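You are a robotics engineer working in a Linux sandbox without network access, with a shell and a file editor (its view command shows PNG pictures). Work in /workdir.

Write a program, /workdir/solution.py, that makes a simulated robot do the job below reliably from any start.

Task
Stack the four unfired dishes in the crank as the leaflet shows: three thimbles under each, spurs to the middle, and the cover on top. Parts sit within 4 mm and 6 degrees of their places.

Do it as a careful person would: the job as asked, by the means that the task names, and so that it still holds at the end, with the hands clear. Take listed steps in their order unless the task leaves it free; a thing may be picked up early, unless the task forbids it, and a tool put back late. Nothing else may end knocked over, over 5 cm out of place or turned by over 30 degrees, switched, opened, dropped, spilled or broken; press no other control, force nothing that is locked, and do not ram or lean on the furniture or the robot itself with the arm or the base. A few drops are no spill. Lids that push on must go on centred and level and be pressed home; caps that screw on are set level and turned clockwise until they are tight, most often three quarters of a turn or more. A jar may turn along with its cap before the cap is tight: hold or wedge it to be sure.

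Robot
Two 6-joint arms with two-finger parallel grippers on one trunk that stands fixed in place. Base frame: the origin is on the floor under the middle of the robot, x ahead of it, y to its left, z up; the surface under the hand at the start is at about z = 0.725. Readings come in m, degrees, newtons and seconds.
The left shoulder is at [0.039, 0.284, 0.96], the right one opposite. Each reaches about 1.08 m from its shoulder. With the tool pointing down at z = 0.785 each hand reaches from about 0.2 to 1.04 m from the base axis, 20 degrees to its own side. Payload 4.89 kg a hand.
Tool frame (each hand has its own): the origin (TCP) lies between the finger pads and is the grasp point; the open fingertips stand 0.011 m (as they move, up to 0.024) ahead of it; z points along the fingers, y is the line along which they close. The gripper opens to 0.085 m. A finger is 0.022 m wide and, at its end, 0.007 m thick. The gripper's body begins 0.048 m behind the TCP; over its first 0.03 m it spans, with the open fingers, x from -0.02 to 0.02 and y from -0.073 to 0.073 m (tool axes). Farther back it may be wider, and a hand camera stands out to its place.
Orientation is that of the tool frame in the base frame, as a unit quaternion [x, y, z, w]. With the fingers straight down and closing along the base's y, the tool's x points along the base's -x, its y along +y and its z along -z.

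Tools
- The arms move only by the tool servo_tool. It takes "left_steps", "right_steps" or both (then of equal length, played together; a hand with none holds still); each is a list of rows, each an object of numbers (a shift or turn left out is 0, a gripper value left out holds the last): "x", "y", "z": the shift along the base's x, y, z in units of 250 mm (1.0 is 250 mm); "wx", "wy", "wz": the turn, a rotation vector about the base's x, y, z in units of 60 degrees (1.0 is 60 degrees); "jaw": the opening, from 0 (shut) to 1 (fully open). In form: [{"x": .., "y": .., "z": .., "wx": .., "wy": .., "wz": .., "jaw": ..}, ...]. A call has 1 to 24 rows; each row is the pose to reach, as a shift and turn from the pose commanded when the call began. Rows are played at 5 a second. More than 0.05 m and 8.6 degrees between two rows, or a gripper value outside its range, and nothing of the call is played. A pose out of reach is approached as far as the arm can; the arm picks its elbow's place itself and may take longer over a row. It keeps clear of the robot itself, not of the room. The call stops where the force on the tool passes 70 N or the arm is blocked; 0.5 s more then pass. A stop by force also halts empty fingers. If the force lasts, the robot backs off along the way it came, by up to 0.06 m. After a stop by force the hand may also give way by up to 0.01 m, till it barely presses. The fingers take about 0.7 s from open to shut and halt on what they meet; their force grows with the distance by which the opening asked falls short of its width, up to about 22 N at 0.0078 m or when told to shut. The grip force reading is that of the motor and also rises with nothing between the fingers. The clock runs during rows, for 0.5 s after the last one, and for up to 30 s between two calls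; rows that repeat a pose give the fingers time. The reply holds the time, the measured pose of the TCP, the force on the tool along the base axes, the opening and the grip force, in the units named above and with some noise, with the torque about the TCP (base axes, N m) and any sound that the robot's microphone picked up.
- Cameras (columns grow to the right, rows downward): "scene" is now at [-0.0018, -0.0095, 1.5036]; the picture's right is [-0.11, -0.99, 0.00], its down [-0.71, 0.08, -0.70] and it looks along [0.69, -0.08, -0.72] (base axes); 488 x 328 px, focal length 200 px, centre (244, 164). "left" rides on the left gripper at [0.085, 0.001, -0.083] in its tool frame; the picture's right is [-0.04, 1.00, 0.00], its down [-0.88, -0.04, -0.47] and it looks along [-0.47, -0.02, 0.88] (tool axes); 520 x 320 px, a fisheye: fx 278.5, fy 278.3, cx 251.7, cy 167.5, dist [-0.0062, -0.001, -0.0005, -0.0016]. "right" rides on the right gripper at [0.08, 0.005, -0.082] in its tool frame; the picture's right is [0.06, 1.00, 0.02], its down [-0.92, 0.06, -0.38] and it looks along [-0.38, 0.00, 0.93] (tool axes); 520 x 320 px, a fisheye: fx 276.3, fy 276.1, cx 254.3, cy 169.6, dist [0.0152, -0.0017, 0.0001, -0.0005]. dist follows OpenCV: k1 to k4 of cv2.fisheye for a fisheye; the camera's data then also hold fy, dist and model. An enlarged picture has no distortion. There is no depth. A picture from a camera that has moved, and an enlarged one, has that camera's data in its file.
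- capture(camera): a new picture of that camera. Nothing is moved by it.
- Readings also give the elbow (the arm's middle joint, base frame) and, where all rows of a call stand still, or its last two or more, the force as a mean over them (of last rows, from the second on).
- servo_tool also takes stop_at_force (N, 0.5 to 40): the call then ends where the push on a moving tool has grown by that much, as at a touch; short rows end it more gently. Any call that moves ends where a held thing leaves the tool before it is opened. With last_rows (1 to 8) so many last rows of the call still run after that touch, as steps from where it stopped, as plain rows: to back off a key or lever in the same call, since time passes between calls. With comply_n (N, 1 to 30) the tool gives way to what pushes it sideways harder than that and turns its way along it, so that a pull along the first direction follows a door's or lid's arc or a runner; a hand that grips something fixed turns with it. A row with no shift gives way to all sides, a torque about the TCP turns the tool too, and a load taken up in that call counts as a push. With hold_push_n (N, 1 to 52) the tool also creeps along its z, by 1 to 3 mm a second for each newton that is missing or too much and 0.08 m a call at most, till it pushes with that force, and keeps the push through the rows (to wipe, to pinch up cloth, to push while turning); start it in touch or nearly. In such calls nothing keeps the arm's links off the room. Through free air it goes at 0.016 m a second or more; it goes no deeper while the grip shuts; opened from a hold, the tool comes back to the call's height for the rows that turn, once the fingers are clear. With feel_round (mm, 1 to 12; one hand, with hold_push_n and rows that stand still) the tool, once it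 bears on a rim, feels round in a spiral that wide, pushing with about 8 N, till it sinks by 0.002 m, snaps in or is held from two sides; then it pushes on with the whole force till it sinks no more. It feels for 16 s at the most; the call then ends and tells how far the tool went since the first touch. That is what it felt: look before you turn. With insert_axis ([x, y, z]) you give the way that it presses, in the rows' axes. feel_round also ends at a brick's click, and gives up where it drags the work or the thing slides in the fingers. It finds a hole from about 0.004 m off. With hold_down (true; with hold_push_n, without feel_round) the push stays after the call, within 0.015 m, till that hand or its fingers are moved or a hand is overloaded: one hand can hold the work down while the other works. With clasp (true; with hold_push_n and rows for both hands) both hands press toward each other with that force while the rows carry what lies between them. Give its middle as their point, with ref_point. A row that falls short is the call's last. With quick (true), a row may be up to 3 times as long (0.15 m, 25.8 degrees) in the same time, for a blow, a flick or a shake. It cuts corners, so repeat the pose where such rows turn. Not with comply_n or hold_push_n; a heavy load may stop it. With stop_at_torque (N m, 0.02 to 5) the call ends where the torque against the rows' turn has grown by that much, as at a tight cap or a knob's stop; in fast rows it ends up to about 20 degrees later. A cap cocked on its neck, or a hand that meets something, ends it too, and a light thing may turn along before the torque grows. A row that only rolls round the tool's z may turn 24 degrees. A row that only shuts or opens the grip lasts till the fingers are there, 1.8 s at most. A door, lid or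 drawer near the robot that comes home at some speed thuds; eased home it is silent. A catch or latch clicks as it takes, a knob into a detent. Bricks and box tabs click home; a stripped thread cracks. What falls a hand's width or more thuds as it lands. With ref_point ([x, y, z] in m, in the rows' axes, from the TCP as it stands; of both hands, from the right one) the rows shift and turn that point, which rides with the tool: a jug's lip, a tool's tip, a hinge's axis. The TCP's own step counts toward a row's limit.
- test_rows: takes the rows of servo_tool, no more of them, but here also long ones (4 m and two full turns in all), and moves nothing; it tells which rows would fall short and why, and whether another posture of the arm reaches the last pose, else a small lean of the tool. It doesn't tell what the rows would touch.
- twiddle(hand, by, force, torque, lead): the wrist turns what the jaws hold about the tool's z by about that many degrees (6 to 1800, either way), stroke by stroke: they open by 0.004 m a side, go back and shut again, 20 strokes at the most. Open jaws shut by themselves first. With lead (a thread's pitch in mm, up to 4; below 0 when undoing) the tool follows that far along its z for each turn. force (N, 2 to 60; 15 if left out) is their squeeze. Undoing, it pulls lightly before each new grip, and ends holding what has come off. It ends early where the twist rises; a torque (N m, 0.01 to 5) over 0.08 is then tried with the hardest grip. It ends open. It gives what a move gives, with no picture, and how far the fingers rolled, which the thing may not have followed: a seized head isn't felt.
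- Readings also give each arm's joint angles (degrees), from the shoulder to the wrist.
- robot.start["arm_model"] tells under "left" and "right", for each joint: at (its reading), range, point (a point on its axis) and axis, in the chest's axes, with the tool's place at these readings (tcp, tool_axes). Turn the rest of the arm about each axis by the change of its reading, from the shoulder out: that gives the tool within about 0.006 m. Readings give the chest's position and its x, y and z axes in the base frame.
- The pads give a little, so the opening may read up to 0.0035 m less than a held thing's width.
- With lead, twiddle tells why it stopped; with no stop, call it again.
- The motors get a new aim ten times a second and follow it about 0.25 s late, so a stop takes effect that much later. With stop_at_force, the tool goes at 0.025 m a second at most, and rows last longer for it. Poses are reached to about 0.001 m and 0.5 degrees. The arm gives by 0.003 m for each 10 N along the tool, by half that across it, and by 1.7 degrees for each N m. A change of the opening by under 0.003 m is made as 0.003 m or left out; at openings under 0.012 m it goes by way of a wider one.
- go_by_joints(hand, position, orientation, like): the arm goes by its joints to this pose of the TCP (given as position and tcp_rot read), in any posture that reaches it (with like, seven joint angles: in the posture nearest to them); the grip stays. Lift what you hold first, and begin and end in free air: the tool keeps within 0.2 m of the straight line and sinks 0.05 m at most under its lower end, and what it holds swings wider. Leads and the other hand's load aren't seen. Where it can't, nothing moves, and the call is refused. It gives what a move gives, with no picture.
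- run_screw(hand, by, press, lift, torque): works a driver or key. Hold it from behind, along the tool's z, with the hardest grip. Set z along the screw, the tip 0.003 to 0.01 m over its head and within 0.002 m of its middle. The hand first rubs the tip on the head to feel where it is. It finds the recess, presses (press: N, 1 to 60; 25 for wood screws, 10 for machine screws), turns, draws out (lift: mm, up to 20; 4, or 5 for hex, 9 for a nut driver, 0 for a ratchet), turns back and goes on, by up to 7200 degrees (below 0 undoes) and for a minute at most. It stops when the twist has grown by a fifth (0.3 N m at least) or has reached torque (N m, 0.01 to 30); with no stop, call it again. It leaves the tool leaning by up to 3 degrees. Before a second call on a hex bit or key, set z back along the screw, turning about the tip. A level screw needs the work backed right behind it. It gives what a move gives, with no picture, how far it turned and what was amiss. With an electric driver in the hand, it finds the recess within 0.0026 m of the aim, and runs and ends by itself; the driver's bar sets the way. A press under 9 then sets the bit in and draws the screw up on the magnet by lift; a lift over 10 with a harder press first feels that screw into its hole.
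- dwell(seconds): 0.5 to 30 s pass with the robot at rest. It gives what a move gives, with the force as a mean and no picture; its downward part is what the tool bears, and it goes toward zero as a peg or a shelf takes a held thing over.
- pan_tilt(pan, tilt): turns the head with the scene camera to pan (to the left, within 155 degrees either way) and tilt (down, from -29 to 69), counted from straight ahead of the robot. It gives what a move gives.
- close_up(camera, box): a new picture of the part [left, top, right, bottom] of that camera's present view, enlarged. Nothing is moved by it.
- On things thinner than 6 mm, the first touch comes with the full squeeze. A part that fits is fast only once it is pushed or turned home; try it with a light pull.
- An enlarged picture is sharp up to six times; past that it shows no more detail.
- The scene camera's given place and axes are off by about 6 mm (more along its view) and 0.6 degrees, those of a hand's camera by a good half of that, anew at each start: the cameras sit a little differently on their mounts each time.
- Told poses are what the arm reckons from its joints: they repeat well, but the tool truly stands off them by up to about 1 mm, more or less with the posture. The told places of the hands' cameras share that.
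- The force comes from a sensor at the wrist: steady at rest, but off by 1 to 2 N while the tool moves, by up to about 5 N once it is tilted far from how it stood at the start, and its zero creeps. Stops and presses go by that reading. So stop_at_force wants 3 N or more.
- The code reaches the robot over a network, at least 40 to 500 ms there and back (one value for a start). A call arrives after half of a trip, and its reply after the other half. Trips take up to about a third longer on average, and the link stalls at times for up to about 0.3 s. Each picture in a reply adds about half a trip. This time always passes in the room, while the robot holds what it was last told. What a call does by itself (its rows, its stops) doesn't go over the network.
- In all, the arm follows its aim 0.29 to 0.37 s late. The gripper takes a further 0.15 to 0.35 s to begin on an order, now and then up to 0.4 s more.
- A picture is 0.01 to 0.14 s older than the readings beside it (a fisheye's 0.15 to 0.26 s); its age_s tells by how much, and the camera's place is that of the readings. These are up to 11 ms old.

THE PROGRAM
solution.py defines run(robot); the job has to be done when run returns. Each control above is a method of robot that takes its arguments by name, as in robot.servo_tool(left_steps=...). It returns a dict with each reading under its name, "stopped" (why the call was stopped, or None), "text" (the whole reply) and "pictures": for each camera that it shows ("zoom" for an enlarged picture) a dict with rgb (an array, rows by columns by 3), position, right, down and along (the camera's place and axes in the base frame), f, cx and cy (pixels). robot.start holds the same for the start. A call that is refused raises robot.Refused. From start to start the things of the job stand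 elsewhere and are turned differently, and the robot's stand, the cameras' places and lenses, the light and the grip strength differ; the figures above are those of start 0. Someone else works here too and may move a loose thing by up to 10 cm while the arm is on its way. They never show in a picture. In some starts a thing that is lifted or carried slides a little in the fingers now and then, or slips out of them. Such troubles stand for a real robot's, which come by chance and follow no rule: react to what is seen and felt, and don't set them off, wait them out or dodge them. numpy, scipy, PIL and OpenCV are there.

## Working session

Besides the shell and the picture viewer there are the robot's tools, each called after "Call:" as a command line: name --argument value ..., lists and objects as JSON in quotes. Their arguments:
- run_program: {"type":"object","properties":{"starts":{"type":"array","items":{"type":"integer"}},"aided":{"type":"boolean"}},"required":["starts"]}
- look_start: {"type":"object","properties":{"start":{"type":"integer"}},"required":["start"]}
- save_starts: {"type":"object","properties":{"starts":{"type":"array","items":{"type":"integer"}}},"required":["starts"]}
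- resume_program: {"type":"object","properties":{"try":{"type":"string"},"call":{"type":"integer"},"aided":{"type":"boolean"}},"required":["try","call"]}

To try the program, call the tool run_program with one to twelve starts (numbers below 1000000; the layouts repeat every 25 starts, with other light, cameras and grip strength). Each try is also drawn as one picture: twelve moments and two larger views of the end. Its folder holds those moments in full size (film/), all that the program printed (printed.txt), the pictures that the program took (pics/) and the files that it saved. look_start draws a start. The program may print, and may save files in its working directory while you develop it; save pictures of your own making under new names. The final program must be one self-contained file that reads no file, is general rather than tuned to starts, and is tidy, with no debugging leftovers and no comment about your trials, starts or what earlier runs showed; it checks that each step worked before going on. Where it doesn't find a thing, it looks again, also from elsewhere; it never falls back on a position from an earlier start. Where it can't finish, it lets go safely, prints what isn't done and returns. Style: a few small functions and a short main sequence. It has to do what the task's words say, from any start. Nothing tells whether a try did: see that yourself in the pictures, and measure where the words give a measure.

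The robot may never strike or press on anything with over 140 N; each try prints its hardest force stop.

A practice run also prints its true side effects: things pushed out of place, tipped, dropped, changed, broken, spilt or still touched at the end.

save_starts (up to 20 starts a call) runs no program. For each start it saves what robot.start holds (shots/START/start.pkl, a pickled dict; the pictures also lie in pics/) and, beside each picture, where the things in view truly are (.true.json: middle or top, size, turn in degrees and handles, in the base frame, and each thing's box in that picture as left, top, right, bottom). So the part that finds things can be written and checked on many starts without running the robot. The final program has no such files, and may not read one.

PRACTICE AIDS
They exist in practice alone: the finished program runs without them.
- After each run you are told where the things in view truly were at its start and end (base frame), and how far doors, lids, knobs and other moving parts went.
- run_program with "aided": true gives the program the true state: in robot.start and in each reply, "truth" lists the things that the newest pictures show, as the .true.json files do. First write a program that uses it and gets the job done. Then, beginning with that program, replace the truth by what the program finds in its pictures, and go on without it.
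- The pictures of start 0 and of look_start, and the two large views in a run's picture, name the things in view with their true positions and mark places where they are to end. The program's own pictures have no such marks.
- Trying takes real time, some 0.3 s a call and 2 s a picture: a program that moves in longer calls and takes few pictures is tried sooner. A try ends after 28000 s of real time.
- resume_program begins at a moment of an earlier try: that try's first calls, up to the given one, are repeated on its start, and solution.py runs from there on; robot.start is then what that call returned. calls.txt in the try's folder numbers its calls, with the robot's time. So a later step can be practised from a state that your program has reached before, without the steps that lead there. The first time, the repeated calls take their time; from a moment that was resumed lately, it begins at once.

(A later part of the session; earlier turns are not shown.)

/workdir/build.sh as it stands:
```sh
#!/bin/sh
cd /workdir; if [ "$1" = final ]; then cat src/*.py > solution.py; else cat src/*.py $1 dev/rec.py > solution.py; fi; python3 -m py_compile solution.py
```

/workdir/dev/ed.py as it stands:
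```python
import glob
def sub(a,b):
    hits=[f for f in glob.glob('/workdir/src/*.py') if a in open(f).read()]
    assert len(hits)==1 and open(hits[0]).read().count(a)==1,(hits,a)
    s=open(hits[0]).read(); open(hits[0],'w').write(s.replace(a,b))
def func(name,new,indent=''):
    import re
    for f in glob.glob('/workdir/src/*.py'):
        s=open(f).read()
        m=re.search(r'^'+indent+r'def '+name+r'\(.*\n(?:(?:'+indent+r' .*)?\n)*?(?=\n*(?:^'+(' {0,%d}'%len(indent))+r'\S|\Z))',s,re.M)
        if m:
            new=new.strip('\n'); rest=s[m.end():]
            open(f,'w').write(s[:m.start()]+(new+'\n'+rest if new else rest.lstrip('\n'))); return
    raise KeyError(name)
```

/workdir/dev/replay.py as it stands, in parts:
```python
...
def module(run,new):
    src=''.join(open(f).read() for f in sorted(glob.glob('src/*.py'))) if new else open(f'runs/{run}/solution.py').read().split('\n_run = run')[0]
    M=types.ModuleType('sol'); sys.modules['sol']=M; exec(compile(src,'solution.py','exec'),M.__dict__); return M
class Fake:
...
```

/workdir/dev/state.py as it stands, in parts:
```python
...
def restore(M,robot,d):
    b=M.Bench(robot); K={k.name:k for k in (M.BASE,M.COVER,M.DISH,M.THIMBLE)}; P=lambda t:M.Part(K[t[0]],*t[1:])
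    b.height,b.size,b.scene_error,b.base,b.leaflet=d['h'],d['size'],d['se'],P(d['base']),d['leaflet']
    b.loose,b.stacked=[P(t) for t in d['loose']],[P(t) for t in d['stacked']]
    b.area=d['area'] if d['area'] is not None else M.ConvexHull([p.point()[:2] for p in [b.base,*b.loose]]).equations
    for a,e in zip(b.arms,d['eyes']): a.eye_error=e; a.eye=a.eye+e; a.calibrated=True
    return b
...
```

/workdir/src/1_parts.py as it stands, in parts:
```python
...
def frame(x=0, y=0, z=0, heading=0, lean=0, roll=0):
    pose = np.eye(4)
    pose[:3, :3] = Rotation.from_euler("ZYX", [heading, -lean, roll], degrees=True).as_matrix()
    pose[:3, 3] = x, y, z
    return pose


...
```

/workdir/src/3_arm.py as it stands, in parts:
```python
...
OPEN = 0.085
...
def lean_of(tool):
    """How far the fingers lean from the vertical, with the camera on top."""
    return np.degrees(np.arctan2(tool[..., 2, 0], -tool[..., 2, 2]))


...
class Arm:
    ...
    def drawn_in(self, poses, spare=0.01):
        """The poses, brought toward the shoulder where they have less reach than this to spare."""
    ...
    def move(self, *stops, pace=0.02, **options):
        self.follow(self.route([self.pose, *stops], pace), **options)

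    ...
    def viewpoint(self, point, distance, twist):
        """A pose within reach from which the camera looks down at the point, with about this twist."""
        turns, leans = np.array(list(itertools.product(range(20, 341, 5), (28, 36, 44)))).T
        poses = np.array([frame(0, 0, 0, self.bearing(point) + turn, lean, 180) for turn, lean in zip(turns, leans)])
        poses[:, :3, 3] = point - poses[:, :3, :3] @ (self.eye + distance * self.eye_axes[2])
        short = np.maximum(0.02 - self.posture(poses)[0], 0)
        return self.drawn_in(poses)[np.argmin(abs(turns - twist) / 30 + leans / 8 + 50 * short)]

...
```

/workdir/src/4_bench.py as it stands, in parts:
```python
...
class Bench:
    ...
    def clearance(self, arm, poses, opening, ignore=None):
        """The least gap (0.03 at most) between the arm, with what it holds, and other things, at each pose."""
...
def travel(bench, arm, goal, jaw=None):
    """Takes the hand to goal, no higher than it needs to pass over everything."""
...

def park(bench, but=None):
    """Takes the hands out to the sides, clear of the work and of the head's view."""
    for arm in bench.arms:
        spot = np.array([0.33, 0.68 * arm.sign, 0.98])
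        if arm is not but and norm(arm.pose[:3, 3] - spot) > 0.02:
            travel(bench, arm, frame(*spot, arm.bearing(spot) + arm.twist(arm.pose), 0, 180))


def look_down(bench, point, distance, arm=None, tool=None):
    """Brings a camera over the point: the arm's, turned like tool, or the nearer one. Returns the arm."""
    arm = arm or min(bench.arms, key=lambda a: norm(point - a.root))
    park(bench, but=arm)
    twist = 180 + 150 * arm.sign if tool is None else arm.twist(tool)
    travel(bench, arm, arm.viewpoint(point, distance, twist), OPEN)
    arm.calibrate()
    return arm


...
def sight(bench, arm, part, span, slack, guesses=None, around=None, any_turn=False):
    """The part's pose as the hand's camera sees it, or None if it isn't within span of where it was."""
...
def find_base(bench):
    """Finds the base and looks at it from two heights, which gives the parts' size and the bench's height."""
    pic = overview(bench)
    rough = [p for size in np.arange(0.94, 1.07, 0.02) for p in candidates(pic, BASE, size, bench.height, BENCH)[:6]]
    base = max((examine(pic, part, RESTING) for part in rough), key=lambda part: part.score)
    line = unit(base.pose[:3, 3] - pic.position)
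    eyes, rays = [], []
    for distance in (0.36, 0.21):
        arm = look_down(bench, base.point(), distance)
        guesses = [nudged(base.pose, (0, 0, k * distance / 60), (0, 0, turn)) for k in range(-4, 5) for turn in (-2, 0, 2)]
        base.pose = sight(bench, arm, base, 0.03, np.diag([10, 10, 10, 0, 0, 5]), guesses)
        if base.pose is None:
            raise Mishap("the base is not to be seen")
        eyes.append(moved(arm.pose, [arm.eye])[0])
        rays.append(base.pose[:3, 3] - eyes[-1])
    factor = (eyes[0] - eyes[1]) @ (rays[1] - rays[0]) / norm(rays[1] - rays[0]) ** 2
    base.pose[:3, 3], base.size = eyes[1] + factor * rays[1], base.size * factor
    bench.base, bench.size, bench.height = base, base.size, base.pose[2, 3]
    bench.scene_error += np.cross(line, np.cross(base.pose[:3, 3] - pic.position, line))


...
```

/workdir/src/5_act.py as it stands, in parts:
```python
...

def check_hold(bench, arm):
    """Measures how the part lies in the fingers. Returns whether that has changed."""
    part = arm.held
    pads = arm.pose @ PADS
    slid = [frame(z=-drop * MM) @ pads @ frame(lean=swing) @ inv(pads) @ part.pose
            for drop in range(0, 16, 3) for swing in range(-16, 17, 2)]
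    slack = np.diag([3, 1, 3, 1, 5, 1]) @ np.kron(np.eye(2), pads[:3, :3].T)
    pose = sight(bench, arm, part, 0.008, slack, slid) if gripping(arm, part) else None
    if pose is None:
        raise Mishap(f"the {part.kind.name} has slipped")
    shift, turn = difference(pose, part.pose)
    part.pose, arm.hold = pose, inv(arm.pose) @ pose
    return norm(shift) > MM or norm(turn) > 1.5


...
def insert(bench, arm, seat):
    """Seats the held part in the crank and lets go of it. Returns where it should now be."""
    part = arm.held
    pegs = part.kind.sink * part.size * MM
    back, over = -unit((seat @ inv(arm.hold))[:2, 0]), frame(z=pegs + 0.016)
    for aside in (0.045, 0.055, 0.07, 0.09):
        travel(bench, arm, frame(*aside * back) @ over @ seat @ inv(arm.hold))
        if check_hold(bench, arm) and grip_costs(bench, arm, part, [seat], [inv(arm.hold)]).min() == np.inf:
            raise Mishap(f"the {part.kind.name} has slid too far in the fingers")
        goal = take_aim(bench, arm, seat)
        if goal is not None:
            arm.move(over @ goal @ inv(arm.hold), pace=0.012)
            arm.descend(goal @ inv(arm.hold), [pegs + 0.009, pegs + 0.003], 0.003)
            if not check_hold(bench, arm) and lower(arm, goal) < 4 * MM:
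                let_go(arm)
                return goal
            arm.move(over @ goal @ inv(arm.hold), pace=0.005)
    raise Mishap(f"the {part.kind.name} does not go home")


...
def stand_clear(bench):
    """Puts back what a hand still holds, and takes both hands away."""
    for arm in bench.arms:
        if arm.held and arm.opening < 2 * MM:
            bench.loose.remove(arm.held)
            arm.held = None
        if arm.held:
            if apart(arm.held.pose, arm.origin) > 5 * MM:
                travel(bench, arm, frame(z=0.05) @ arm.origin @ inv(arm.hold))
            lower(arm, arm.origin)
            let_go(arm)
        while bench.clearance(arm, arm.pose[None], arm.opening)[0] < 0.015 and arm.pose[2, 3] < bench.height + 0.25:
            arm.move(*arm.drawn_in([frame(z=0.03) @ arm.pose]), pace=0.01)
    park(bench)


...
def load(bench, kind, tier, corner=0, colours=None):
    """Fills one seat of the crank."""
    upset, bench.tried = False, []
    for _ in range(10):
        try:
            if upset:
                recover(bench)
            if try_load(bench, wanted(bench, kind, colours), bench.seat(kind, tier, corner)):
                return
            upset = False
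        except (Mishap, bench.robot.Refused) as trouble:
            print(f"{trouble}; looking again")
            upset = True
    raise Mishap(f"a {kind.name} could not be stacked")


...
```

View /workdir/v/d.png

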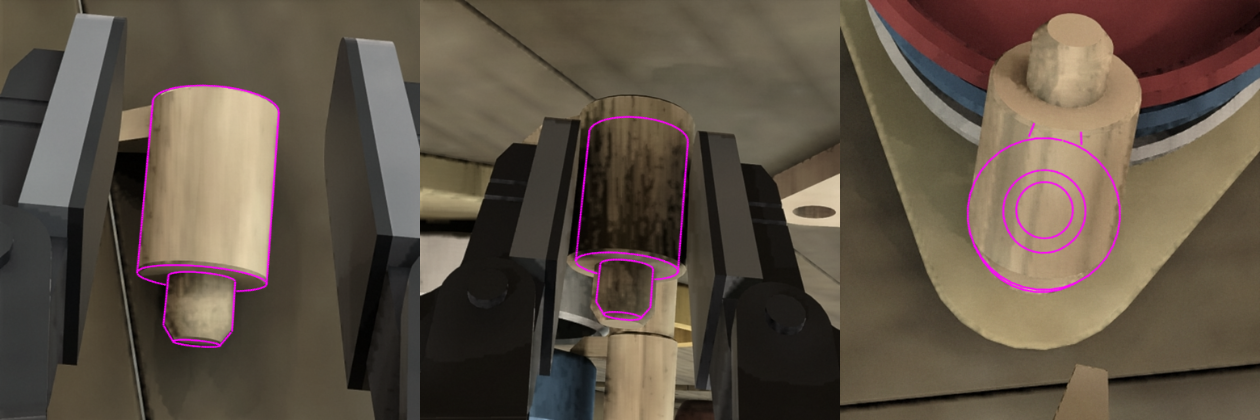

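```bash
cd /workdir && cp -r src src_bak27 && python3 - <<'E'
import sys; sys.path.insert(0,'dev')
from ed import *
sub('''def park(bench, but=None):''','''def raised_clear(bench, arm, pose, opening):
    """The tool pose, raised as far as it takes for the hand to be clear of everything."""
    while bench.clearance(arm, pose[None], opening)[0] < 0.012 and pose[2, 3] < bench.height + 0.3:
        pose = arm.drawn_in([frame(z=0.01) @ pose])[0]
    return pose


def park(bench, but=None):''')
sub('''    travel(bench, arm, arm.viewpoint(point, distance, twist), OPEN)
''','''    travel(bench, arm, raised_clear(bench, arm, arm.viewpoint(point, distance, twist), OPEN), OPEN)
''')
sub('''        while bench.clearance(arm, arm.pose[None], arm.opening)[0] < 0.015 and arm.pose[2, 3] < bench.height + 0.25:
            arm.move(*arm.drawn_in([frame(z=0.03) @ arm.pose]), pace=0.01)
''','''        arm.move(raised_clear(bench, arm, arm.pose, arm.opening), pace=0.01)
''')
sub('''    for distance in (0.36, 0.21):
''','''    for distance, span in ((0.36, 0.1), (0.36, 0.02), (0.21, 0.02)):
''')
sub('''sight(bench, arm, base, 0.03, np''','''sight(bench, arm, base, span, np''')
sub('''    factor = (eyes[0] - eyes[1]) @ (rays[1] - rays[0]) / norm(rays[1] - rays[0]) ** 2
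    base.pose[:3, 3], base.size = eyes[1] + factor * rays[1], base.size * factor
''','''    factor = (eyes[1] - eyes[2]) @ (rays[2] - rays[1]) / norm(rays[2] - rays[1]) ** 2
    base.pose[:3, 3], base.size = eyes[2] + factor * rays[2], base.size * factor
''')
sub('''    for _ in range(10):''','''    for _ in range(16):''')
sub('''    check_hold(bench, arm)
    arm.move(frame(z=0.006)''','''    if lean_of(arm.pose) > 0:   # otherwise the camera looks along the bench and can't judge the hold
        check_hold(bench, arm)
    arm.move(frame(z=0.006)''')
E
./build.sh; cat dev/state.py; cat > dev/audit.py <<'E'
"""clearance (believed state) of the poses from which pictures were taken"""
import sys,pickle
sys.path.insert(0,'dev')
from state import *
M=module(None,True)
for run in sys.argv[1:]:
    cases,states=pickle.load(open(f'runs/{run}/cases.pkl','rb')); R=Fake(run); out=[]
    for c in cases:
        ks=[k for k in states if k<=c['call']]
        if not ks or c['who'] not in ('look_at','pick','take_aim','inspect'): continue
        b=restore(M,R,states[max(ks)]); side=R.log[c['call']-1][1]['camera']; arm=b.arms[side=='right']
        w=[r for n,k,r in R.log[:c['call']] if n=='servo_tool'][-1][side+'_gripper_width']
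        g=b.clearance(arm,c['tool'][None],w)[0]
        if g<0.012: out.append(f"{c['who']}/{c['kind'][0]}#{c['call']}:{g*1000:.0f}")
    print(run,*out)
E
python3 dev/audit.py $(ls runs | grep -E '^02[67]') | cut -c1-330
```

```text
"""state.py RUN CALL : pickles the bench as it is after the first survey that ends at or after CALL"""
import sys,pickle
sys.path.insert(0,'dev')
from replay import *
def dump(b):
    P=lambda p:(p.kind.name,p.pose,p.size,p.score,p.colour)
    return dict(h=b.height,size=b.size,se=b.scene_error,base=P(b.base),leaflet=b.leaflet,area=b.area,loose=[P(p) for p in b.loose],stacked=[P(p) for p in b.stacked],eyes=[a.eye_error for a in b.arms])
def restore(M,robot,d):
    b=M.Bench(robot); K={k.name:k for k in (M.BASE,M.COVER,M.DISH,M.THIMBLE)}; P=lambda t:M.Part(K[t[0]],*t[1:])
    b.height,b.size,b.scene_error,b.base,b.leaflet=d['h'],d['size'],d['se'],P(d['base']),d['leaflet']
    b.loose,b.stacked=[P(t) for t in d['loose']],[P(t) for t in d['stacked']]
    b.area=d['area'] if d['area'] is not None else M.ConvexHull([p.point()[:2] for p in [b.base,*b.loose]]).equations
    for a,e in zip(b.arms,d['eyes']): a.eye_error=e; a.eye=a.eye+e; a.calibrated=True
    return b
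if __name__=='__main__':
    run,call=sys.argv[1],int(sys.argv[2]); M=module(run,False); R=Fake(run); sv=M.survey
    def survey(b):
        sv(b)
        if R.i>=call: pickle.dump(dump(b),open(f'v/cases/{run}_state.pkl','wb')); print('saved at',R.i); raise End()
    M.survey=survey
    try: M.run(R)
    except End: pass
026_start25 pick/t#53:12 pick/t#76:12 pick/t#98:12 pick/t#168:12 pick/t#243:11 pick/t#264:11 pick/t#285:12 pick/t#335:11 pick/t#358:12 pick/t#380:12
026_start26 pick/t#144:12 pick/t#193:11 pick/t#242:12 pick/t#262:12 pick/t#281:12 pick/t#335:12 pick/t#356:11 pick/t#450:12 pick/t#471:12
026_start27 pick/t#64:12 pick/t#86:12 pick/t#154:12 pick/t#251:12 pick/t#294:12 pick/t#346:11 look_at/d#416:9
026_start28 pick/t#70:12 pick/t#93:12 pick/t#150:12 pick/t#193:12 pick/t#387:12
026_start33 pick/t#41:11 pick/t#60:12 pick/t#89:12 pick/t#146:12 pick/t#165:12 pick/t#189:12 pick/t#244:12 pick/t#265:12 pick/t#289:12 pick/t#342:12 pick/t#366:12 pick/t#387:12
026_start34 pick/t#45:12 pick/t#121:12 pick/t#227:12 pick/t#302:12 pick/t#322:12 pick/t#377:12 pick/t#398:12
026_start35 pick/t#57:12 pick/t#100:12 pick/t#154:12 pick/t#175:12 pick/t#196:12 pick/t#249:12 pick/t#299:12 pick/t#354:12 pick/t#375:12
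026_start37 pick/t#62:12 pick/t#117:12 pick/t#139:12 pick/t#209:12 pick/t#231:12 pick/t#308:12 pick/t#363:12 pick/t#407:12 pick/t#462:12 pick/t#485:12
027_start30 pick/t#71:12 pick/t#96:12 pick/t#267:12 pick/t#343:11 pick/t#363:12
027_start31 pick/t#51:12 pick/t#186:12 pick/t#205:12 pick/t#261:12 pick/t#282:11 pick/t#302:12 look_at/t#429:9
027_start36
027_start51 pick/t#86:12 pick/t#102:11 pick/t#142:12 pick/t#192:12 pick/t#212:11 pick/t#231:12 pick/t#288:12 pick/t#328:12 pick/t#377:12 pick/t#417:12
027_start53 pick/t#43:12 pick/t#72:12 pick/t#95:12 pick/t#197:12 pick/t#251:12 pick/t#294:12 pick/t#391:12
027_start54 pick/t#94:12 pick/t#164:12 pick/t#360:12
027_start57 pick/t#116:12 pick/t#173:12 pick/t#270:12 pick/t#316:11 pick/t#389:12 pick/t#410:11
027_start58 pick/t#55:12 pick/t#74:11 pick/t#94:12 pick/t#137:12 pick/t#213:12 pick/t#290:12 pick/t#336:12 pick/t#382:12 pick/t#467:11 look_at/t#569:3 look_at/t#634:1 pick/t#652:12
027_start59 pick/t#114:12 pick/t#169:12 pick/t#245:12 pick/t#294:12 pick/t#341:12 pick/t#390:12 pick/t#443:12 pick/t#468:12
027_start62 pick/t#41:12 pick/t#62:12 pick/t#98:12 pick/t#121:12 pick/t#174:11 pick/t#196:12 pick/t#254:12 pick/t#313:11 pick/t#361:11 pick/t#416:11 pick/t#438:11 pick/t#460:12
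```

```bash
cd /workdir && python3 - <<'E'
import sys; sys.path.insert(0,'dev')
from ed import *
sub('''        travel(bench, arm, frame(*aside * back) @ over @ seat @ inv(arm.hold))
''','''        beside = frame(*aside * back) @ over @ seat @ inv(arm.hold)
        travel(bench, arm, raised_clear(bench, arm, beside, arm.opening))
''')
E
./build.sh; df -h /workdir | tail -1; du -sh runs
```

```text
/dev/vda        252G  6.7G   75G   9% /
3.4G	runs
```

Call:
run_program --starts '[36,58,50,52,55,56,60,61,75,76,77,78]' --aided true

```text
start 36: the program ran to its end; ended at 1370 s after 547 calls; force stops 0; side effects: none; picture: runs/028_start36/film.png
truly, at the start (base frame, m): crank base middle [0.843, -0.063, 0.743], turned 97.0 degrees; kiln thimble middle [0.718, 0.358, 0.751], turned 5.0 degrees; kiln thimble middle [0.708, -0.118, 0.751], turned 171.0 degrees; kiln thimble middle [0.649, 0.178, 0.751], turned -146.0 degrees; unfired dish middle [0.825, -0.225, 0.741], turned 66.0 degrees; kiln thimble middle [0.693, -0.349, 0.751], turned -177.0 degrees; kiln thimble middle [0.722, 0.077, 0.751], turned 156.0 degrees; kiln thimble middle [0.685, -0.259, 0.751], turned 98.0 degrees; unfired dish middle [0.664, -0.014, 0.741], turned 170.0 degrees; kiln thimble middle [0.869, 0.259, 0.751], turned 92.0 degrees; kiln thimble middle [0.696, -0.177, 0.751], turned 29.0 degrees; kiln thimble middle [0.932, 0.256, 0.751], turned -80.0 degrees; unfired dish middle [0.923, 0.355, 0.741], turned 166.0 degrees; kiln thimble middle [0.849, -0.336, 0.751], turned 167.0 degrees; kiln thimble middle [0.637, 0.231, 0.751], turned 84.0 degrees; kiln thimble middle [0.695, -0.444, 0.751], turned -93.0 degrees
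truly, at the end (base frame, m): crank base middle [0.843, -0.063, 0.743], turned 97.0 degrees; kiln thimble middle [0.804, -0.068, 0.795], turned 7.0 degrees; kiln thimble middle [0.804, -0.068, 0.855], turned 7.0 degrees; kiln thimble middle [0.879, -0.011, 0.855], turned -113.0 degrees; unfired dish middle [0.859, -0.06, 0.761], turned 72.0 degrees; kiln thimble middle [0.88, -0.011, 0.795], turned -113.0 degrees; kiln thimble middle [0.891, -0.104, 0.795], turned 127.0 degrees; kiln thimble middle [0.891, -0.103, 0.825], turned 127.0 degrees; unfired dish middle [0.859, -0.06, 0.791], turned 161.0 degrees; kiln thimble middle [0.804, -0.068, 0.764], turned 7.0 degrees; kiln thimble middle [0.804, -0.068, 0.825], turned 7.0 degrees; kiln thimble middle [0.88, -0.011, 0.764], turned -113.0 degrees; unfired dish middle [0.859, -0.061, 0.821], turned 144.0 degrees; kiln thimble middle [0.891, -0.104, 0.764], turned 127.0 degrees; kiln thimble middle [0.891, -0.104, 0.855], turned 127.0 degrees; kiln thimble middle [0.88, -0.011, 0.825], turned -113.0 degrees
the thimble is not where it was; looking again

start 58: the program ran to its end; ended at 1666 s after 656 calls; force stops 0; side effects: none; picture: runs/028_start58/film.png
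truly, at the start (base frame, m): crank base middle [0.817, 0.11, 0.728], turned 78.0 degrees; kiln thimble middle [0.652, 0.3, 0.736], turned -92.0 degrees; kiln thimble middle [0.82, -0.03, 0.736], turned -149.0 degrees; kiln thimble middle [0.614, 0.185, 0.736], turned -179.0 degrees; unfired dish middle [0.864, -0.3, 0.726], turned -91.0 degrees; kiln thimble middle [0.736, -0.136, 0.736], turned 96.0 degrees; kiln thimble middle [0.584, 0.239, 0.736], turned -36.0 degrees; kiln thimble middle [0.697, -0.222, 0.736], turned 107.0 degrees; unfired dish middle [0.967, -0.148, 0.726], turned 31.0 degrees; kiln thimble middle [0.657, 0.201, 0.736], turned 130.0 degrees; kiln thimble middle [0.889, -0.072, 0.736], turned -168.0 degrees; kiln thimble middle [0.924, 0.404, 0.736], turned 98.0 degrees; unfired dish middle [0.831, 0.421, 0.726], turned -152.0 degrees; kiln thimble middle [0.832, -0.091, 0.736], turned -122.0 degrees; kiln thimble middle [0.717, 0.225, 0.736], turned 20.0 degrees; kiln thimble middle [0.778, -0.12, 0.736], turned -56.0 degrees
truly, at the end (base frame, m): crank base middle [0.818, 0.11, 0.728], turned 78.0 degrees; kiln thimble middle [0.868, 0.146, 0.778], turned -131.0 degrees; kiln thimble middle [0.78, 0.118, 0.808], turned -11.0 degrees; kiln thimble middle [0.848, 0.057, 0.837], turned 109.0 degrees; unfired dish middle [0.832, 0.107, 0.746], turned -59.0 degrees; kiln thimble middle [0.849, 0.056, 0.808], turned 109.0 degrees; kiln thimble middle [0.78, 0.118, 0.778], turned -12.0 degrees; kiln thimble middle [0.849, 0.057, 0.778], turned 108.0 degrees; unfired dish middle [0.831, 0.107, 0.775], turned 50.0 degrees; kiln thimble middle [0.867, 0.146, 0.837], turned -132.0 degrees; kiln thimble middle [0.849, 0.057, 0.749], turned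 108.0 degrees; kiln thimble middle [0.78, 0.118, 0.749], turned -11.0 degrees; unfired dish middle [0.832, 0.107, 0.804], turned 179.0 degrees; kiln thimble middle [0.868, 0.146, 0.749], turned -131.0 degrees; kiln thimble middle [0.868, 0.146, 0.808], turned -132.0 degrees; kiln thimble middle [0.78, 0.118, 0.837], turned -12.0 degrees
the left hand did not get there: stopped in row 9 (left hand): the held thing left the tool; the commanded pose is now the measured one; looking again
the left hand did not get there: stopped in row 7 (left hand): the held thing left the tool; the commanded pose is now the measured one; looking again
the left hand did not get there: stopped in row 5 (left hand): the held thing left the tool; the commanded pose is now the measured one; looking again

start 50: the program ran to its end; ended at 1126 s after 484 calls; force stops 0; side effects: none; picture: runs/028_start50/film.png
truly, at the start (base frame, m): crank base middle [0.885, -0.045, 0.736], turned -98.0 degrees; kiln thimble middle [0.743, 0.292, 0.745], turned 29.0 degrees; kiln thimble middle [0.647, -0.206, 0.745], turned 61.0 degrees; kiln thimble middle [0.659, 0.307, 0.745], turned 138.0 degrees; unfired dish middle [0.856, -0.267, 0.735], turned 152.0 degrees; kiln thimble middle [0.741, -0.379, 0.745], turned -63.0 degrees; kiln thimble middle [0.682, 0.214, 0.745], turned 69.0 degrees; kiln thimble middle [0.746, -0.323, 0.745], turned -176.0 degrees; unfired dish middle [0.775, 0.13, 0.735], turned -131.0 degrees; kiln thimble middle [0.65, 0.134, 0.745], turned 22.0 degrees; kiln thimble middle [0.704, -0.43, 0.745], turned 176.0 degrees; kiln thimble middle [0.629, 0.071, 0.745], turned 67.0 degrees; unfired dish middle [0.985, 0.31, 0.735], turned 25.0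 degrees; kiln thimble middle [0.65, -0.333, 0.745], turned -163.0 degrees; kiln thimble middle [0.869, 0.125, 0.745], turned -120.0 degrees; kiln thimble middle [0.768, -0.236, 0.745], turned 126.0 degrees
truly, at the end (base frame, m): crank base middle [0.885, -0.045, 0.736], turned -98.0 degrees; kiln thimble middle [0.85, 0.007, 0.758], turned -68.0 degrees; kiln thimble middle [0.923, -0.05, 0.817], turned 172.0 degrees; kiln thimble middle [0.923, -0.049, 0.847], turned 172.0 degrees; unfired dish middle [0.869, -0.043, 0.754], turned 175.0 degrees; kiln thimble middle [0.85, 0.007, 0.817], turned -68.0 degrees; kiln thimble middle [0.837, -0.085, 0.788], turned 52.0 degrees; kiln thimble middle [0.837, -0.085, 0.847], turned 52.0 degrees; unfired dish middle [0.869, -0.043, 0.784], turned -139.0 degrees; kiln thimble middle [0.837, -0.085, 0.817], turned 52.0 degrees; kiln thimble middle [0.85, 0.007, 0.847], turned -67.0 degrees; kiln thimble middle [0.837, -0.085, 0.758], turned 52.0 degrees; unfired dish middle [0.87, -0.043, 0.814], turned 1.0 degrees; kiln thimble middle [0.85, 0.007, 0.788], turned -67.0 degrees; kiln thimble middle [0.922, -0.051, 0.758], turned 173.0 degrees; kiln thimble middle [0.922, -0.05, 0.788], turned 172.0 degrees
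the thimble is not where it was; looking again

start 52: the program ran to its end; ended at 1432 s after 571 calls; force stops 0; side effects: none; picture: runs/028_start52/film.png
truly, at the start (base frame, m): crank base middle [0.844, 0.057, 0.731], turned -15.0 degrees; kiln thimble middle [0.634, 0.201, 0.74], turned 9.0 degrees; kiln thimble middle [0.657, 0.133, 0.74], turned 107.0 degrees; kiln thimble middle [0.627, 0.471, 0.74], turned -81.0 degrees; unfired dish middle [0.834, 0.259, 0.73], turned 82.0 degrees; kiln thimble middle [0.709, -0.277, 0.74], turned -148.0 degrees; kiln thimble middle [0.581, 0.318, 0.74], turned -53.0 degrees; kiln thimble middle [0.643, -0.218, 0.74], turned 70.0 degrees; unfired dish middle [1.022, -0.353, 0.73], turned -136.0 degrees; kiln thimble middle [0.794, 0.381, 0.74], turned 162.0 degrees; kiln thimble middle [0.621, -0.104, 0.74], turned -58.0 degrees; kiln thimble middle [0.732, 0.164, 0.74], turned -103.0 degrees; unfired dish middle [0.861, -0.134, 0.73], turned -11.0 degrees; kiln thimble middle [0.773, -0.186, 0.74], turned 115.0 degrees; kiln thimble middle [0.754, 0.328, 0.74], turned 178.0 degrees; kiln thimble middle [0.802, -0.072, 0.74], turned -130.0 degrees
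truly, at the end (base frame, m): crank base middle [0.844, 0.057, 0.731], turned -15.0 degrees; kiln thimble middle [0.787, 0.028, 0.754], turned 15.0 degrees; kiln thimble middle [0.879, 0.004, 0.846], turned 135.0 degrees; kiln thimble middle [0.854, 0.096, 0.784], turned -105.0 degrees; unfired dish middle [0.841, 0.042, 0.75], turned 62.0 degrees; kiln thimble middle [0.787, 0.029, 0.846], turned 16.0 degrees; kiln thimble middle [0.854, 0.095, 0.815], turned -105.0 degrees; kiln thimble middle [0.787, 0.028, 0.815], turned 15.0 degrees; unfired dish middle [0.841, 0.042, 0.781], turned -113.0 degrees; kiln thimble middle [0.879, 0.003, 0.815], turned 135.0 degrees; kiln thimble middle [0.787, 0.028, 0.784], turned 16.0 degrees; kiln thimble middle [0.855, 0.096, 0.754], turned -105.0 degrees; unfired dish middle [0.841, 0.042, 0.812], turned -7.0 degrees; kiln thimble middle [0.879, 0.003, 0.754], turned 136.0 degrees; kiln thimble middle [0.88, 0.003, 0.784], turned 135.0 degrees; kiln thimble middle [0.854, 0.095, 0.846], turned -105.0 degrees
the thimble is not where it was; looking again
the right hand did not get there: stopped in row 6 (right hand): the held thing left the tool; the commanded pose is now the measured one; looking again

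start 55: the program ran to its end; ended at 1409 s after 496 calls; force stops 0; side effects: none; picture: runs/028_start55/film.png
truly, at the start (base frame, m): crank base middle [0.817, 0.135, 0.732], turned -82.0 degrees; kiln thimble middle [0.709, 0.305, 0.741], turned 166.0 degrees; kiln thimble middle [0.611, 0.287, 0.741], turned 17.0 degrees; kiln thimble middle [0.744, 0.337, 0.741], turned -169.0 degrees; unfired dish middle [0.862, -0.019, 0.731], turned -65.0 degrees; kiln thimble middle [0.811, -0.273, 0.741], turned -50.0 degrees; kiln thimble middle [0.77, 0.243, 0.741], turned 168.0 degrees; kiln thimble middle [0.62, -0.106, 0.741], turned -61.0 degrees; unfired dish middle [0.689, 0.515, 0.731], turned 143.0 degrees; kiln thimble middle [0.728, 0.377, 0.741], turned -29.0 degrees; kiln thimble middle [0.94, 0.103, 0.741], turned 43.0 degrees; kiln thimble middle [0.621, -0.006, 0.741], turned -80.0 degrees; unfired dish middle [0.835, -0.17, 0.731], turned 141.0 degrees; kiln thimble middle [0.695, -0.011, 0.741], turned -90.0 degrees; kiln thimble middle [0.644, 0.398, 0.741], turned -138.0 degrees; kiln thimble middle [0.713, -0.258, 0.741], turned 40.0 degrees
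truly, at the end (base frame, m): crank base middle [0.817, 0.135, 0.732], turned -82.0 degrees; kiln thimble middle [0.858, 0.141, 0.85], turned -172.0 degrees; kiln thimble middle [0.78, 0.081, 0.818], turned 69.0 degrees; kiln thimble middle [0.857, 0.141, 0.818], turned -172.0 degrees; unfired dish middle [0.802, 0.133, 0.751], turned -66.0 degrees; kiln thimble middle [0.858, 0.142, 0.755], turned -172.0 degrees; kiln thimble middle [0.767, 0.178, 0.85], turned -51.0 degrees; unfired dish middle [0.802, 0.134, 0.783], turned 104.0 degrees; kiln thimble middle [0.767, 0.178, 0.787], turned -51.0 degrees; kiln thimble middle [0.767, 0.178, 0.818], turned -52.0 degrees; unfired dish middle [0.801, 0.133, 0.815], turned 159.0 degrees; kiln thimble middle [0.78, 0.08, 0.85], turned 68.0 degrees; kiln thimble middle [0.858, 0.141, 0.787], turned -171.0 degrees; kiln thimble middle [0.78, 0.08, 0.787], turned 68.0 degrees; unfired dish middle [0.802, 0.134, 0.846], turned 165.0 degrees; crank cover middle [0.818, 0.135, 0.875], turned -82.0 degrees
the thimble has slipped; looking again

start 56: the program ran to its end; ended at 1485 s after 574 calls; force stops 0; side effects: none; picture: runs/028_start56/film.png
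truly, at the start (base frame, m): crank base middle [0.818, -0.163, 0.727], turned -5.0 degrees; kiln thimble middle [0.579, -0.074, 0.736], turned -70.0 degrees; kiln thimble middle [0.671, -0.471, 0.736], turned 160.0 degrees; kiln thimble middle [0.676, -0.098, 0.736], turned -43.0 degrees; unfired dish middle [0.764, -0.372, 0.726], turned 55.0 degrees; kiln thimble middle [0.874, -0.598, 0.736], turned 36.0 degrees; kiln thimble middle [0.811, 0.09, 0.736], turned -165.0 degrees; kiln thimble middle [0.657, -0.398, 0.736], turned 141.0 degrees; unfired dish middle [0.705, 0.079, 0.726], turned -95.0 degrees; kiln thimble middle [0.671, 0.214, 0.736], turned -38.0 degrees; kiln thimble middle [0.577, -0.553, 0.736], turned -95.0 degrees; kiln thimble middle [0.942, 0.029, 0.736], turned -120.0 degrees; unfired dish middle [0.842, 0.241, 0.726], turned 83.0 degrees; kiln thimble middle [0.909, -0.537, 0.736], turned -119.0 degrees; kiln thimble middle [0.772, -0.003, 0.736], turned -136.0 degrees; kiln thimble middle [0.63, -0.513, 0.736], turned -170.0 degrees
truly, at the end (base frame, m): crank base middle [0.818, -0.163, 0.727], turned -5.0 degrees; kiln thimble middle [0.822, -0.122, 0.812], turned -96.0 degrees; kiln thimble middle [0.863, -0.21, 0.843], turned 144.0 degrees; kiln thimble middle [0.767, -0.202, 0.781], turned 24.0 degrees; unfired dish middle [0.817, -0.178, 0.746], turned 57.0 degrees; kiln thimble middle [0.822, -0.123, 0.781], turned -95.0 degrees; kiln thimble middle [0.863, -0.211, 0.75], turned 145.0 degrees; kiln thimble middle [0.863, -0.211, 0.781], turned 145.0 degrees; unfired dish middle [0.819, -0.178, 0.777], turned -113.0 degrees; kiln thimble middle [0.822, -0.122, 0.843], turned -96.0 degrees; kiln thimble middle [0.767,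 -0.201, 0.812], turned 25.0 degrees; kiln thimble middle [0.766, -0.202, 0.75], turned 24.0 degrees; unfired dish middle [0.817, -0.178, 0.808], turned 64.0 degrees; kiln thimble middle [0.822, -0.123, 0.75], turned -95.0 degrees; kiln thimble middle [0.863, -0.21, 0.812], turned 145.0 degrees; kiln thimble middle [0.768, -0.201, 0.843], turned 25.0 degrees
the right hand did not get there: stopped in row 7 (right hand): the held thing left the tool; the commanded pose is now the measured one; looking again
the right hand did not get there: stopped in row 5 (right hand): the held thing left the tool; the commanded pose is now the measured one; looking again
the right hand did not get there: stopped in row 7 (right hand): the held thing left the tool; the commanded pose is now the measured one; looking again

start 60: the program ran to its end; ended at 1689 s after 593 calls; force stops 0; side effects: none; picture: runs/028_start60/film.png
truly, at the start (base frame, m): crank base middle [0.871, -0.035, 0.736], turned 105.0 degrees; kiln thimble middle [0.811, 0.224, 0.745], turned -161.0 degrees; kiln thimble middle [0.632, -0.161, 0.745], turned 175.0 degrees; kiln thimble middle [0.723, 0.238, 0.745], turned 41.0 degrees; unfired dish middle [0.826, -0.193, 0.735], turned -143.0 degrees; kiln thimble middle [0.612, -0.207, 0.745], turned -122.0 degrees; kiln thimble middle [1.07, 0.223, 0.745], turned -106.0 degrees; kiln thimble middle [0.648, -0.35, 0.745], turned 142.0 degrees; unfired dish middle [0.985, 0.379, 0.735], turned 175.0 degrees; kiln thimble middle [0.707, 0.138, 0.745], turned -89.0 degrees; kiln thimble middle [0.713, -0.099, 0.745], turned 37.0 degrees; kiln thimble middle [0.79, 0.324, 0.745], turned -42.0 degrees; unfired dish middle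 [0.919, 0.16, 0.735], turned -45.0 degrees; kiln thimble middle [0.741, -0.245, 0.745], turned 70.0 degrees; kiln thimble middle [0.949, 0.271, 0.745], turned -108.0 degrees; kiln thimble middle [0.788, -0.391, 0.745], turned -10.0 degrees
truly, at the end (base frame, m): crank base middle [0.871, -0.035, 0.736], turned 105.0 degrees; kiln thimble middle [0.898, 0.022, 0.849], turned -105.0 degrees; kiln thimble middle [0.834, -0.046, 0.849], turned 15.0 degrees; kiln thimble middle [0.834, -0.045, 0.788], turned 15.0 degrees; unfired dish middle [0.886, -0.031, 0.755], turned -129.0 degrees; kiln thimble middle [0.924, -0.07, 0.849], turned 135.0 degrees; kiln thimble middle [0.899, 0.022, 0.758], turned -104.0 degrees; kiln thimble middle [0.834, -0.046, 0.819], turned 15.0 degrees; unfired dish middle [0.886, -0.031, 0.785], turned 147.0 degrees; kiln thimble middle [0.899, 0.022, 0.788], turned -104.0 degrees; kiln thimble middle [0.924, -0.07, 0.819], turned 135.0 degrees; kiln thimble middle [0.898, 0.022, 0.819], turned -105.0 degrees; unfired dish middle [0.886, -0.031, 0.815], turned -74.0 degrees; kiln thimble middle [0.924, -0.07, 0.788], turned 135.0 degrees; kiln thimble middle [0.924, -0.069, 0.758], turned 135.0 degrees; kiln thimble middle [0.833, -0.045, 0.758], turned 15.0 degrees
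the thimble is not where it was; looking again
the right hand did not get there: stopped in row 7 (right hand): the held thing left the tool; the commanded pose is now the measured one; looking again

start 61: the program ran to its end; ended at 1129 s after 467 calls; force stops 0; side effects: none; picture: runs/028_start61/film.png
truly, at the start (base frame, m): crank base middle [0.843, -0.063, 0.743], turned 97.0 degrees; kiln thimble middle [0.718, 0.358, 0.751], turned 5.0 degrees; kiln thimble middle [0.708, -0.118, 0.751], turned 171.0 degrees; kiln thimble middle [0.649, 0.178, 0.751], turned -146.0 degrees; unfired dish middle [0.825, -0.225, 0.741], turned 66.0 degrees; kiln thimble middle [0.693, -0.349, 0.751], turned -177.0 degrees; kiln thimble middle [0.722, 0.077, 0.751], turned 156.0 degrees; kiln thimble middle [0.685, -0.259, 0.751], turned 98.0 degrees; unfired dish middle [0.664, -0.014, 0.741], turned 170.0 degrees; kiln thimble middle [0.869, 0.259, 0.751], turned 92.0 degrees; kiln thimble middle [0.696, -0.177, 0.751], turned 29.0 degrees; kiln thimble middle [0.932, 0.255, 0.751], turned -80.0 degrees; unfired dish middle [0.923, 0.355, 0.741], turned 166.0 degrees; kiln thimble middle [0.849, -0.336, 0.751], turned 167.0 degrees; kiln thimble middle [0.637, 0.231, 0.751], turned 84.0 degrees; kiln thimble middle [0.695, -0.445, 0.751], turned -93.0 degrees
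truly, at the end (base frame, m): crank base middle [0.843, -0.063, 0.743], turned 97.0 degrees; kiln thimble middle [0.804, -0.068, 0.795], turned 7.0 degrees; kiln thimble middle [0.89, -0.106, 0.855], turned 127.0 degrees; kiln thimble middle [0.805, -0.069, 0.855], turned 7.0 degrees; unfired dish middle [0.858, -0.061, 0.761], turned 76.0 degrees; kiln thimble middle [0.88, -0.012, 0.795], turned -113.0 degrees; kiln thimble middle [0.89, -0.105, 0.795], turned 127.0 degrees; kiln thimble middle [0.891, -0.105, 0.825], turned 127.0 degrees; unfired dish middle [0.858, -0.06, 0.791], turned 163.0 degrees; kiln thimble middle [0.805, -0.068, 0.764], turned 7.0 degrees; kiln thimble middle [0.805, -0.069, 0.825], turned 8.0 degrees; kiln thimble middle [0.88, -0.012, 0.764], turned -113.0 degrees; unfired dish middle [0.857, -0.061, 0.821], turned 140.0 degrees; kiln thimble middle [0.891, -0.104, 0.764], turned 127.0 degrees; kiln thimble middle [0.879, -0.011, 0.855], turned -113.0 degrees; kiln thimble middle [0.88, -0.011, 0.825], turned -113.0 degrees

start 75: the program ran to its end; ended at 1373 s after 500 calls; force stops 0; side effects: none; picture: runs/028_start75/film.png
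truly, at the start (base frame, m): crank base middle [0.885, -0.045, 0.736], turned -98.0 degrees; kiln thimble middle [0.743, 0.292, 0.745], turned 29.0 degrees; kiln thimble middle [0.647, -0.206, 0.745], turned 61.0 degrees; kiln thimble middle [0.659, 0.307, 0.745], turned 138.0 degrees; unfired dish middle [0.857, -0.267, 0.735], turned 152.0 degrees; kiln thimble middle [0.741, -0.379, 0.745], turned -63.0 degrees; kiln thimble middle [0.682, 0.214, 0.745], turned 69.0 degrees; kiln thimble middle [0.746, -0.323, 0.745], turned -176.0 degrees; unfired dish middle [0.775, 0.13, 0.735], turned -131.0 degrees; kiln thimble middle [0.65, 0.134, 0.745], turned 22.0 degrees; kiln thimble middle [0.704, -0.43, 0.745], turned 176.0 degrees; kiln thimble middle [0.629, 0.071, 0.745], turned 67.0 degrees; unfired dish middle [0.985, 0.311, 0.735], turned 25.0 degrees; kiln thimble middle [0.65, -0.332, 0.745], turned -163.0 degrees; kiln thimble middle [0.869, 0.125, 0.745], turned -120.0 degrees; kiln thimble middle [0.768, -0.236, 0.745], turned 126.0 degrees
truly, at the end (base frame, m): crank base middle [0.885, -0.045, 0.736], turned -98.0 degrees; kiln thimble middle [0.836, -0.086, 0.817], turned 52.0 degrees; kiln thimble middle [0.836, -0.086, 0.788], turned 51.0 degrees; kiln thimble middle [0.923, -0.05, 0.817], turned 172.0 degrees; unfired dish middle [0.87, -0.043, 0.754], turned 157.0 degrees; kiln thimble middle [0.85, 0.007, 0.788], turned -68.0 degrees; kiln thimble middle [0.835, -0.086, 0.847], turned 52.0 degrees; kiln thimble middle [0.923, -0.05, 0.847], turned 172.0 degrees; unfired dish middle [0.871, -0.044, 0.784], turned -139.0 degrees; kiln thimble middle [0.849, 0.006, 0.847], turned -67.0 degrees; kiln thimble middle [0.849, 0.006, 0.817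], turned -68.0 degrees; kiln thimble middle [0.836, -0.086, 0.758], turned 52.0 degrees; unfired dish middle [0.869, -0.043, 0.814], turned 5.0 degrees; kiln thimble middle [0.85, 0.007, 0.758], turned -68.0 degrees; kiln thimble middle [0.923, -0.051, 0.758], turned 172.0 degrees; kiln thimble middle [0.924, -0.051, 0.788], turned 173.0 degrees
the thimble is not where it was; looking again

start 76: the program ran to its end; ended at 1388 s after 497 calls; force stops 0; side effects: none; picture: runs/028_start76/film.png
truly, at the start (base frame, m): crank base middle [0.827, 0.168, 0.73], turned 77.0 degrees; kiln thimble middle [0.735, 0.367, 0.739], turned -87.0 degrees; kiln thimble middle [0.617, -0.163, 0.739], turned 119.0 degrees; kiln thimble middle [0.638, 0.46, 0.739], turned 123.0 degrees; unfired dish middle [0.937, 0.494, 0.729], turned 54.0 degrees; kiln thimble middle [0.651, 0.023, 0.739], turned 59.0 degrees; kiln thimble middle [0.798, 0.489, 0.739], turned -37.0 degrees; kiln thimble middle [1.015, -0.138, 0.739], turned -9.0 degrees; unfired dish middle [0.619, 0.215, 0.729], turned 37.0 degrees; kiln thimble middle [0.659, 0.607, 0.739], turned 97.0 degrees; kiln thimble middle [0.655, -0.101, 0.739], turned -85.0 degrees; kiln thimble middle [0.73, 0.47, 0.739], turned 40.0 degrees; unfired dish middle [0.858, 0.332, 0.729], turned 28.0 degrees; kiln thimble middle [0.796, -0.072, 0.739], turned -154.0 degrees; kiln thimble middle [0.747, 0.57, 0.739], turned 8.0 degrees; kiln thimble middle [0.687, -0.221, 0.739], turned -44.0 degrees
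truly, at the end (base frame, m): crank base middle [0.828, 0.168, 0.73], turned 77.0 degrees; kiln thimble middle [0.88, 0.204, 0.752], turned -134.0 degrees; kiln thimble middle [0.859, 0.112, 0.783], turned 107.0 degrees; kiln thimble middle [0.859, 0.112, 0.752], turned 107.0 degrees; unfired dish middle [0.843, 0.164, 0.749], turned 40.0 degrees; kiln thimble middle [0.859, 0.113, 0.813], turned 107.0 degrees; kiln thimble middle [0.88, 0.204, 0.813], turned -133.0 degrees; kiln thimble middle [0.789, 0.177, 0.844], turned -13.0 degrees; unfired dish middle [0.843, 0.164, 0.779], turned 41.0 degrees; kiln thimble middle [0.86, 0.113, 0.844], turned 107.0 degrees; kiln thimble middle [0.88, 0.204, 0.844], turned -133.0 degrees; kiln thimble middle [0.789, 0.176, 0.783], turned -14.0 degrees; unfired dish middle [0.843, 0.165, 0.81], turned 16.0 degrees; kiln thimble middle [0.88, 0.204, 0.783], turned -133.0 degrees; kiln thimble middle [0.789, 0.177, 0.752], turned -13.0 degrees; kiln thimble middle [0.789, 0.177, 0.813], turned -12.0 degrees
the left hand did not get there: stopped in row 9 (left hand): the held thing left the tool; the commanded pose is now the measured one; looking again

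start 77: the program ran to its end; ended at 1177 s after 471 calls; force stops 0; side effects: none; picture: runs/028_start77/film.png
truly, at the start (base frame, m): crank base middle [0.844, 0.057, 0.731], turned -15.0 degrees; kiln thimble middle [0.634, 0.201, 0.74], turned 9.0 degrees; kiln thimble middle [0.657, 0.133, 0.74], turned 107.0 degrees; kiln thimble middle [0.627, 0.471, 0.74], turned -81.0 degrees; unfired dish middle [0.834, 0.259, 0.73], turned 82.0 degrees; kiln thimble middle [0.709, -0.277, 0.74], turned -148.0 degrees; kiln thimble middle [0.581, 0.318, 0.74], turned -53.0 degrees; kiln thimble middle [0.643, -0.218, 0.74], turned 70.0 degrees; unfired dish middle [1.022, -0.353, 0.73], turned -136.0 degrees; kiln thimble middle [0.794, 0.381, 0.74], turned 162.0 degrees; kiln thimble middle [0.621, -0.104, 0.74], turned -58.0 degrees; kiln thimble middle [0.732, 0.164, 0.74], turned -103.0 degrees; unfired dish middle [0.861, -0.134, 0.73], turned -11.0 degrees; kiln thimble middle [0.773, -0.186, 0.74], turned 115.0 degrees; kiln thimble middle [0.754, 0.328, 0.74], turned 178.0 degrees; kiln thimble middle [0.802, -0.072, 0.74], turned -130.0 degrees
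truly, at the end (base frame, m): crank base middle [0.844, 0.057, 0.731], turned -15.0 degrees; kiln thimble middle [0.788, 0.028, 0.754], turned 16.0 degrees; kiln thimble middle [0.88, 0.004, 0.846], turned 136.0 degrees; kiln thimble middle [0.855, 0.096, 0.784], turned -105.0 degrees; unfired dish middle [0.844, 0.041, 0.75], turned 68.0 degrees; kiln thimble middle [0.789, 0.028, 0.846], turned 16.0 degrees; kiln thimble middle [0.855, 0.096, 0.815], turned -105.0 degrees; kiln thimble middle [0.788, 0.028, 0.815], turned 16.0 degrees; unfired dish middle [0.841, 0.042, 0.781], turned -107.0 degrees; kiln thimble middle [0.788, 0.028, 0.784], turned 16.0 degrees; kiln thimble middle [0.855, 0.096, 0.754], turned -106.0 degrees; unfired dish middle [0.841, 0.043, 0.812], turned 5.0 degrees; kiln thimble middle [0.88, 0.003, 0.754], turned 136.0 degrees; kiln thimble middle [0.881, 0.003, 0.784], turned 135.0 degrees; kiln thimble middle [0.855, 0.096, 0.846], turned -104.0 degrees; unfired dish middle [0.842, 0.042, 0.843], turned -68.0 degrees

start 78: the program ran to its end; ended at 1178 s after 481 calls; force stops 0; side effects: none; picture: runs/028_start78/film.png
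truly, at the start (base frame, m): crank base middle [0.789, 0.112, 0.732], turned -75.0 degrees; kiln thimble middle [0.928, 0.118, 0.741], turned -163.0 degrees; kiln thimble middle [0.688, -0.132, 0.741], turned -122.0 degrees; kiln thimble middle [0.731, 0.259, 0.741], turned -56.0 degrees; unfired dish middle [0.866, 0.303, 0.731], turned 168.0 degrees; kiln thimble middle [0.797, -0.183, 0.741], turned 75.0 degrees; kiln thimble middle [0.541, 0.283, 0.741], turned 135.0 degrees; kiln thimble middle [0.858, -0.025, 0.741], turned 2.0 degrees; unfired dish middle [0.611, 0.184, 0.731], turned 23.0 degrees; kiln thimble middle [0.713, 0.354, 0.741], turned 47.0 degrees; kiln thimble middle [0.93, -0.306, 0.741], turned 9.0 degrees; kiln thimble middle [0.793, 0.474, 0.741], turned 97.0 degrees; unfired dish middle [0.916, -0.157, 0.731], turned 93.0 degrees; kiln thimble middle [0.645, 0.015, 0.741], turned 63.0 degrees; kiln thimble middle [0.623, 0.382, 0.741], turned 121.0 degrees; kiln thimble middle [0.749, -0.072, 0.741], turned 94.0 degrees
truly, at the end (base frame, m): crank base middle [0.789, 0.112, 0.732], turned -75.0 degrees; kiln thimble middle [0.828, 0.123, 0.817], turned -165.0 degrees; kiln thimble middle [0.735, 0.148, 0.817], turned -45.0 degrees; unfired dish middle [0.774, 0.108, 0.751], turned 150.0 degrees; kiln thimble middle [0.76, 0.053, 0.755], turned 75.0 degrees; kiln thimble middle [0.76, 0.054, 0.848], turned 75.0 degrees; kiln thimble middle [0.76, 0.054, 0.786], turned 76.0 degrees; unfired dish middle [0.775, 0.108, 0.782], turned 20.0 degrees; kiln thimble middle [0.828, 0.123, 0.848], turned -165.0 degrees; kiln thimble middle [0.734, 0.148, 0.786], turned -45.0 degrees; kiln thimble middle [0.734, 0.148, 0.755], turned -45.0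 degrees; unfired dish middle [0.774, 0.109, 0.814], turned 106.0 degrees; kiln thimble middle [0.76, 0.054, 0.817], turned 76.0 degrees; kiln thimble middle [0.735, 0.148, 0.848], turned -45.0 degrees; kiln thimble middle [0.828, 0.123, 0.786], turned -165.0 degrees; unfired dish middle [0.774, 0.108, 0.845], turned 114.0 degrees
```

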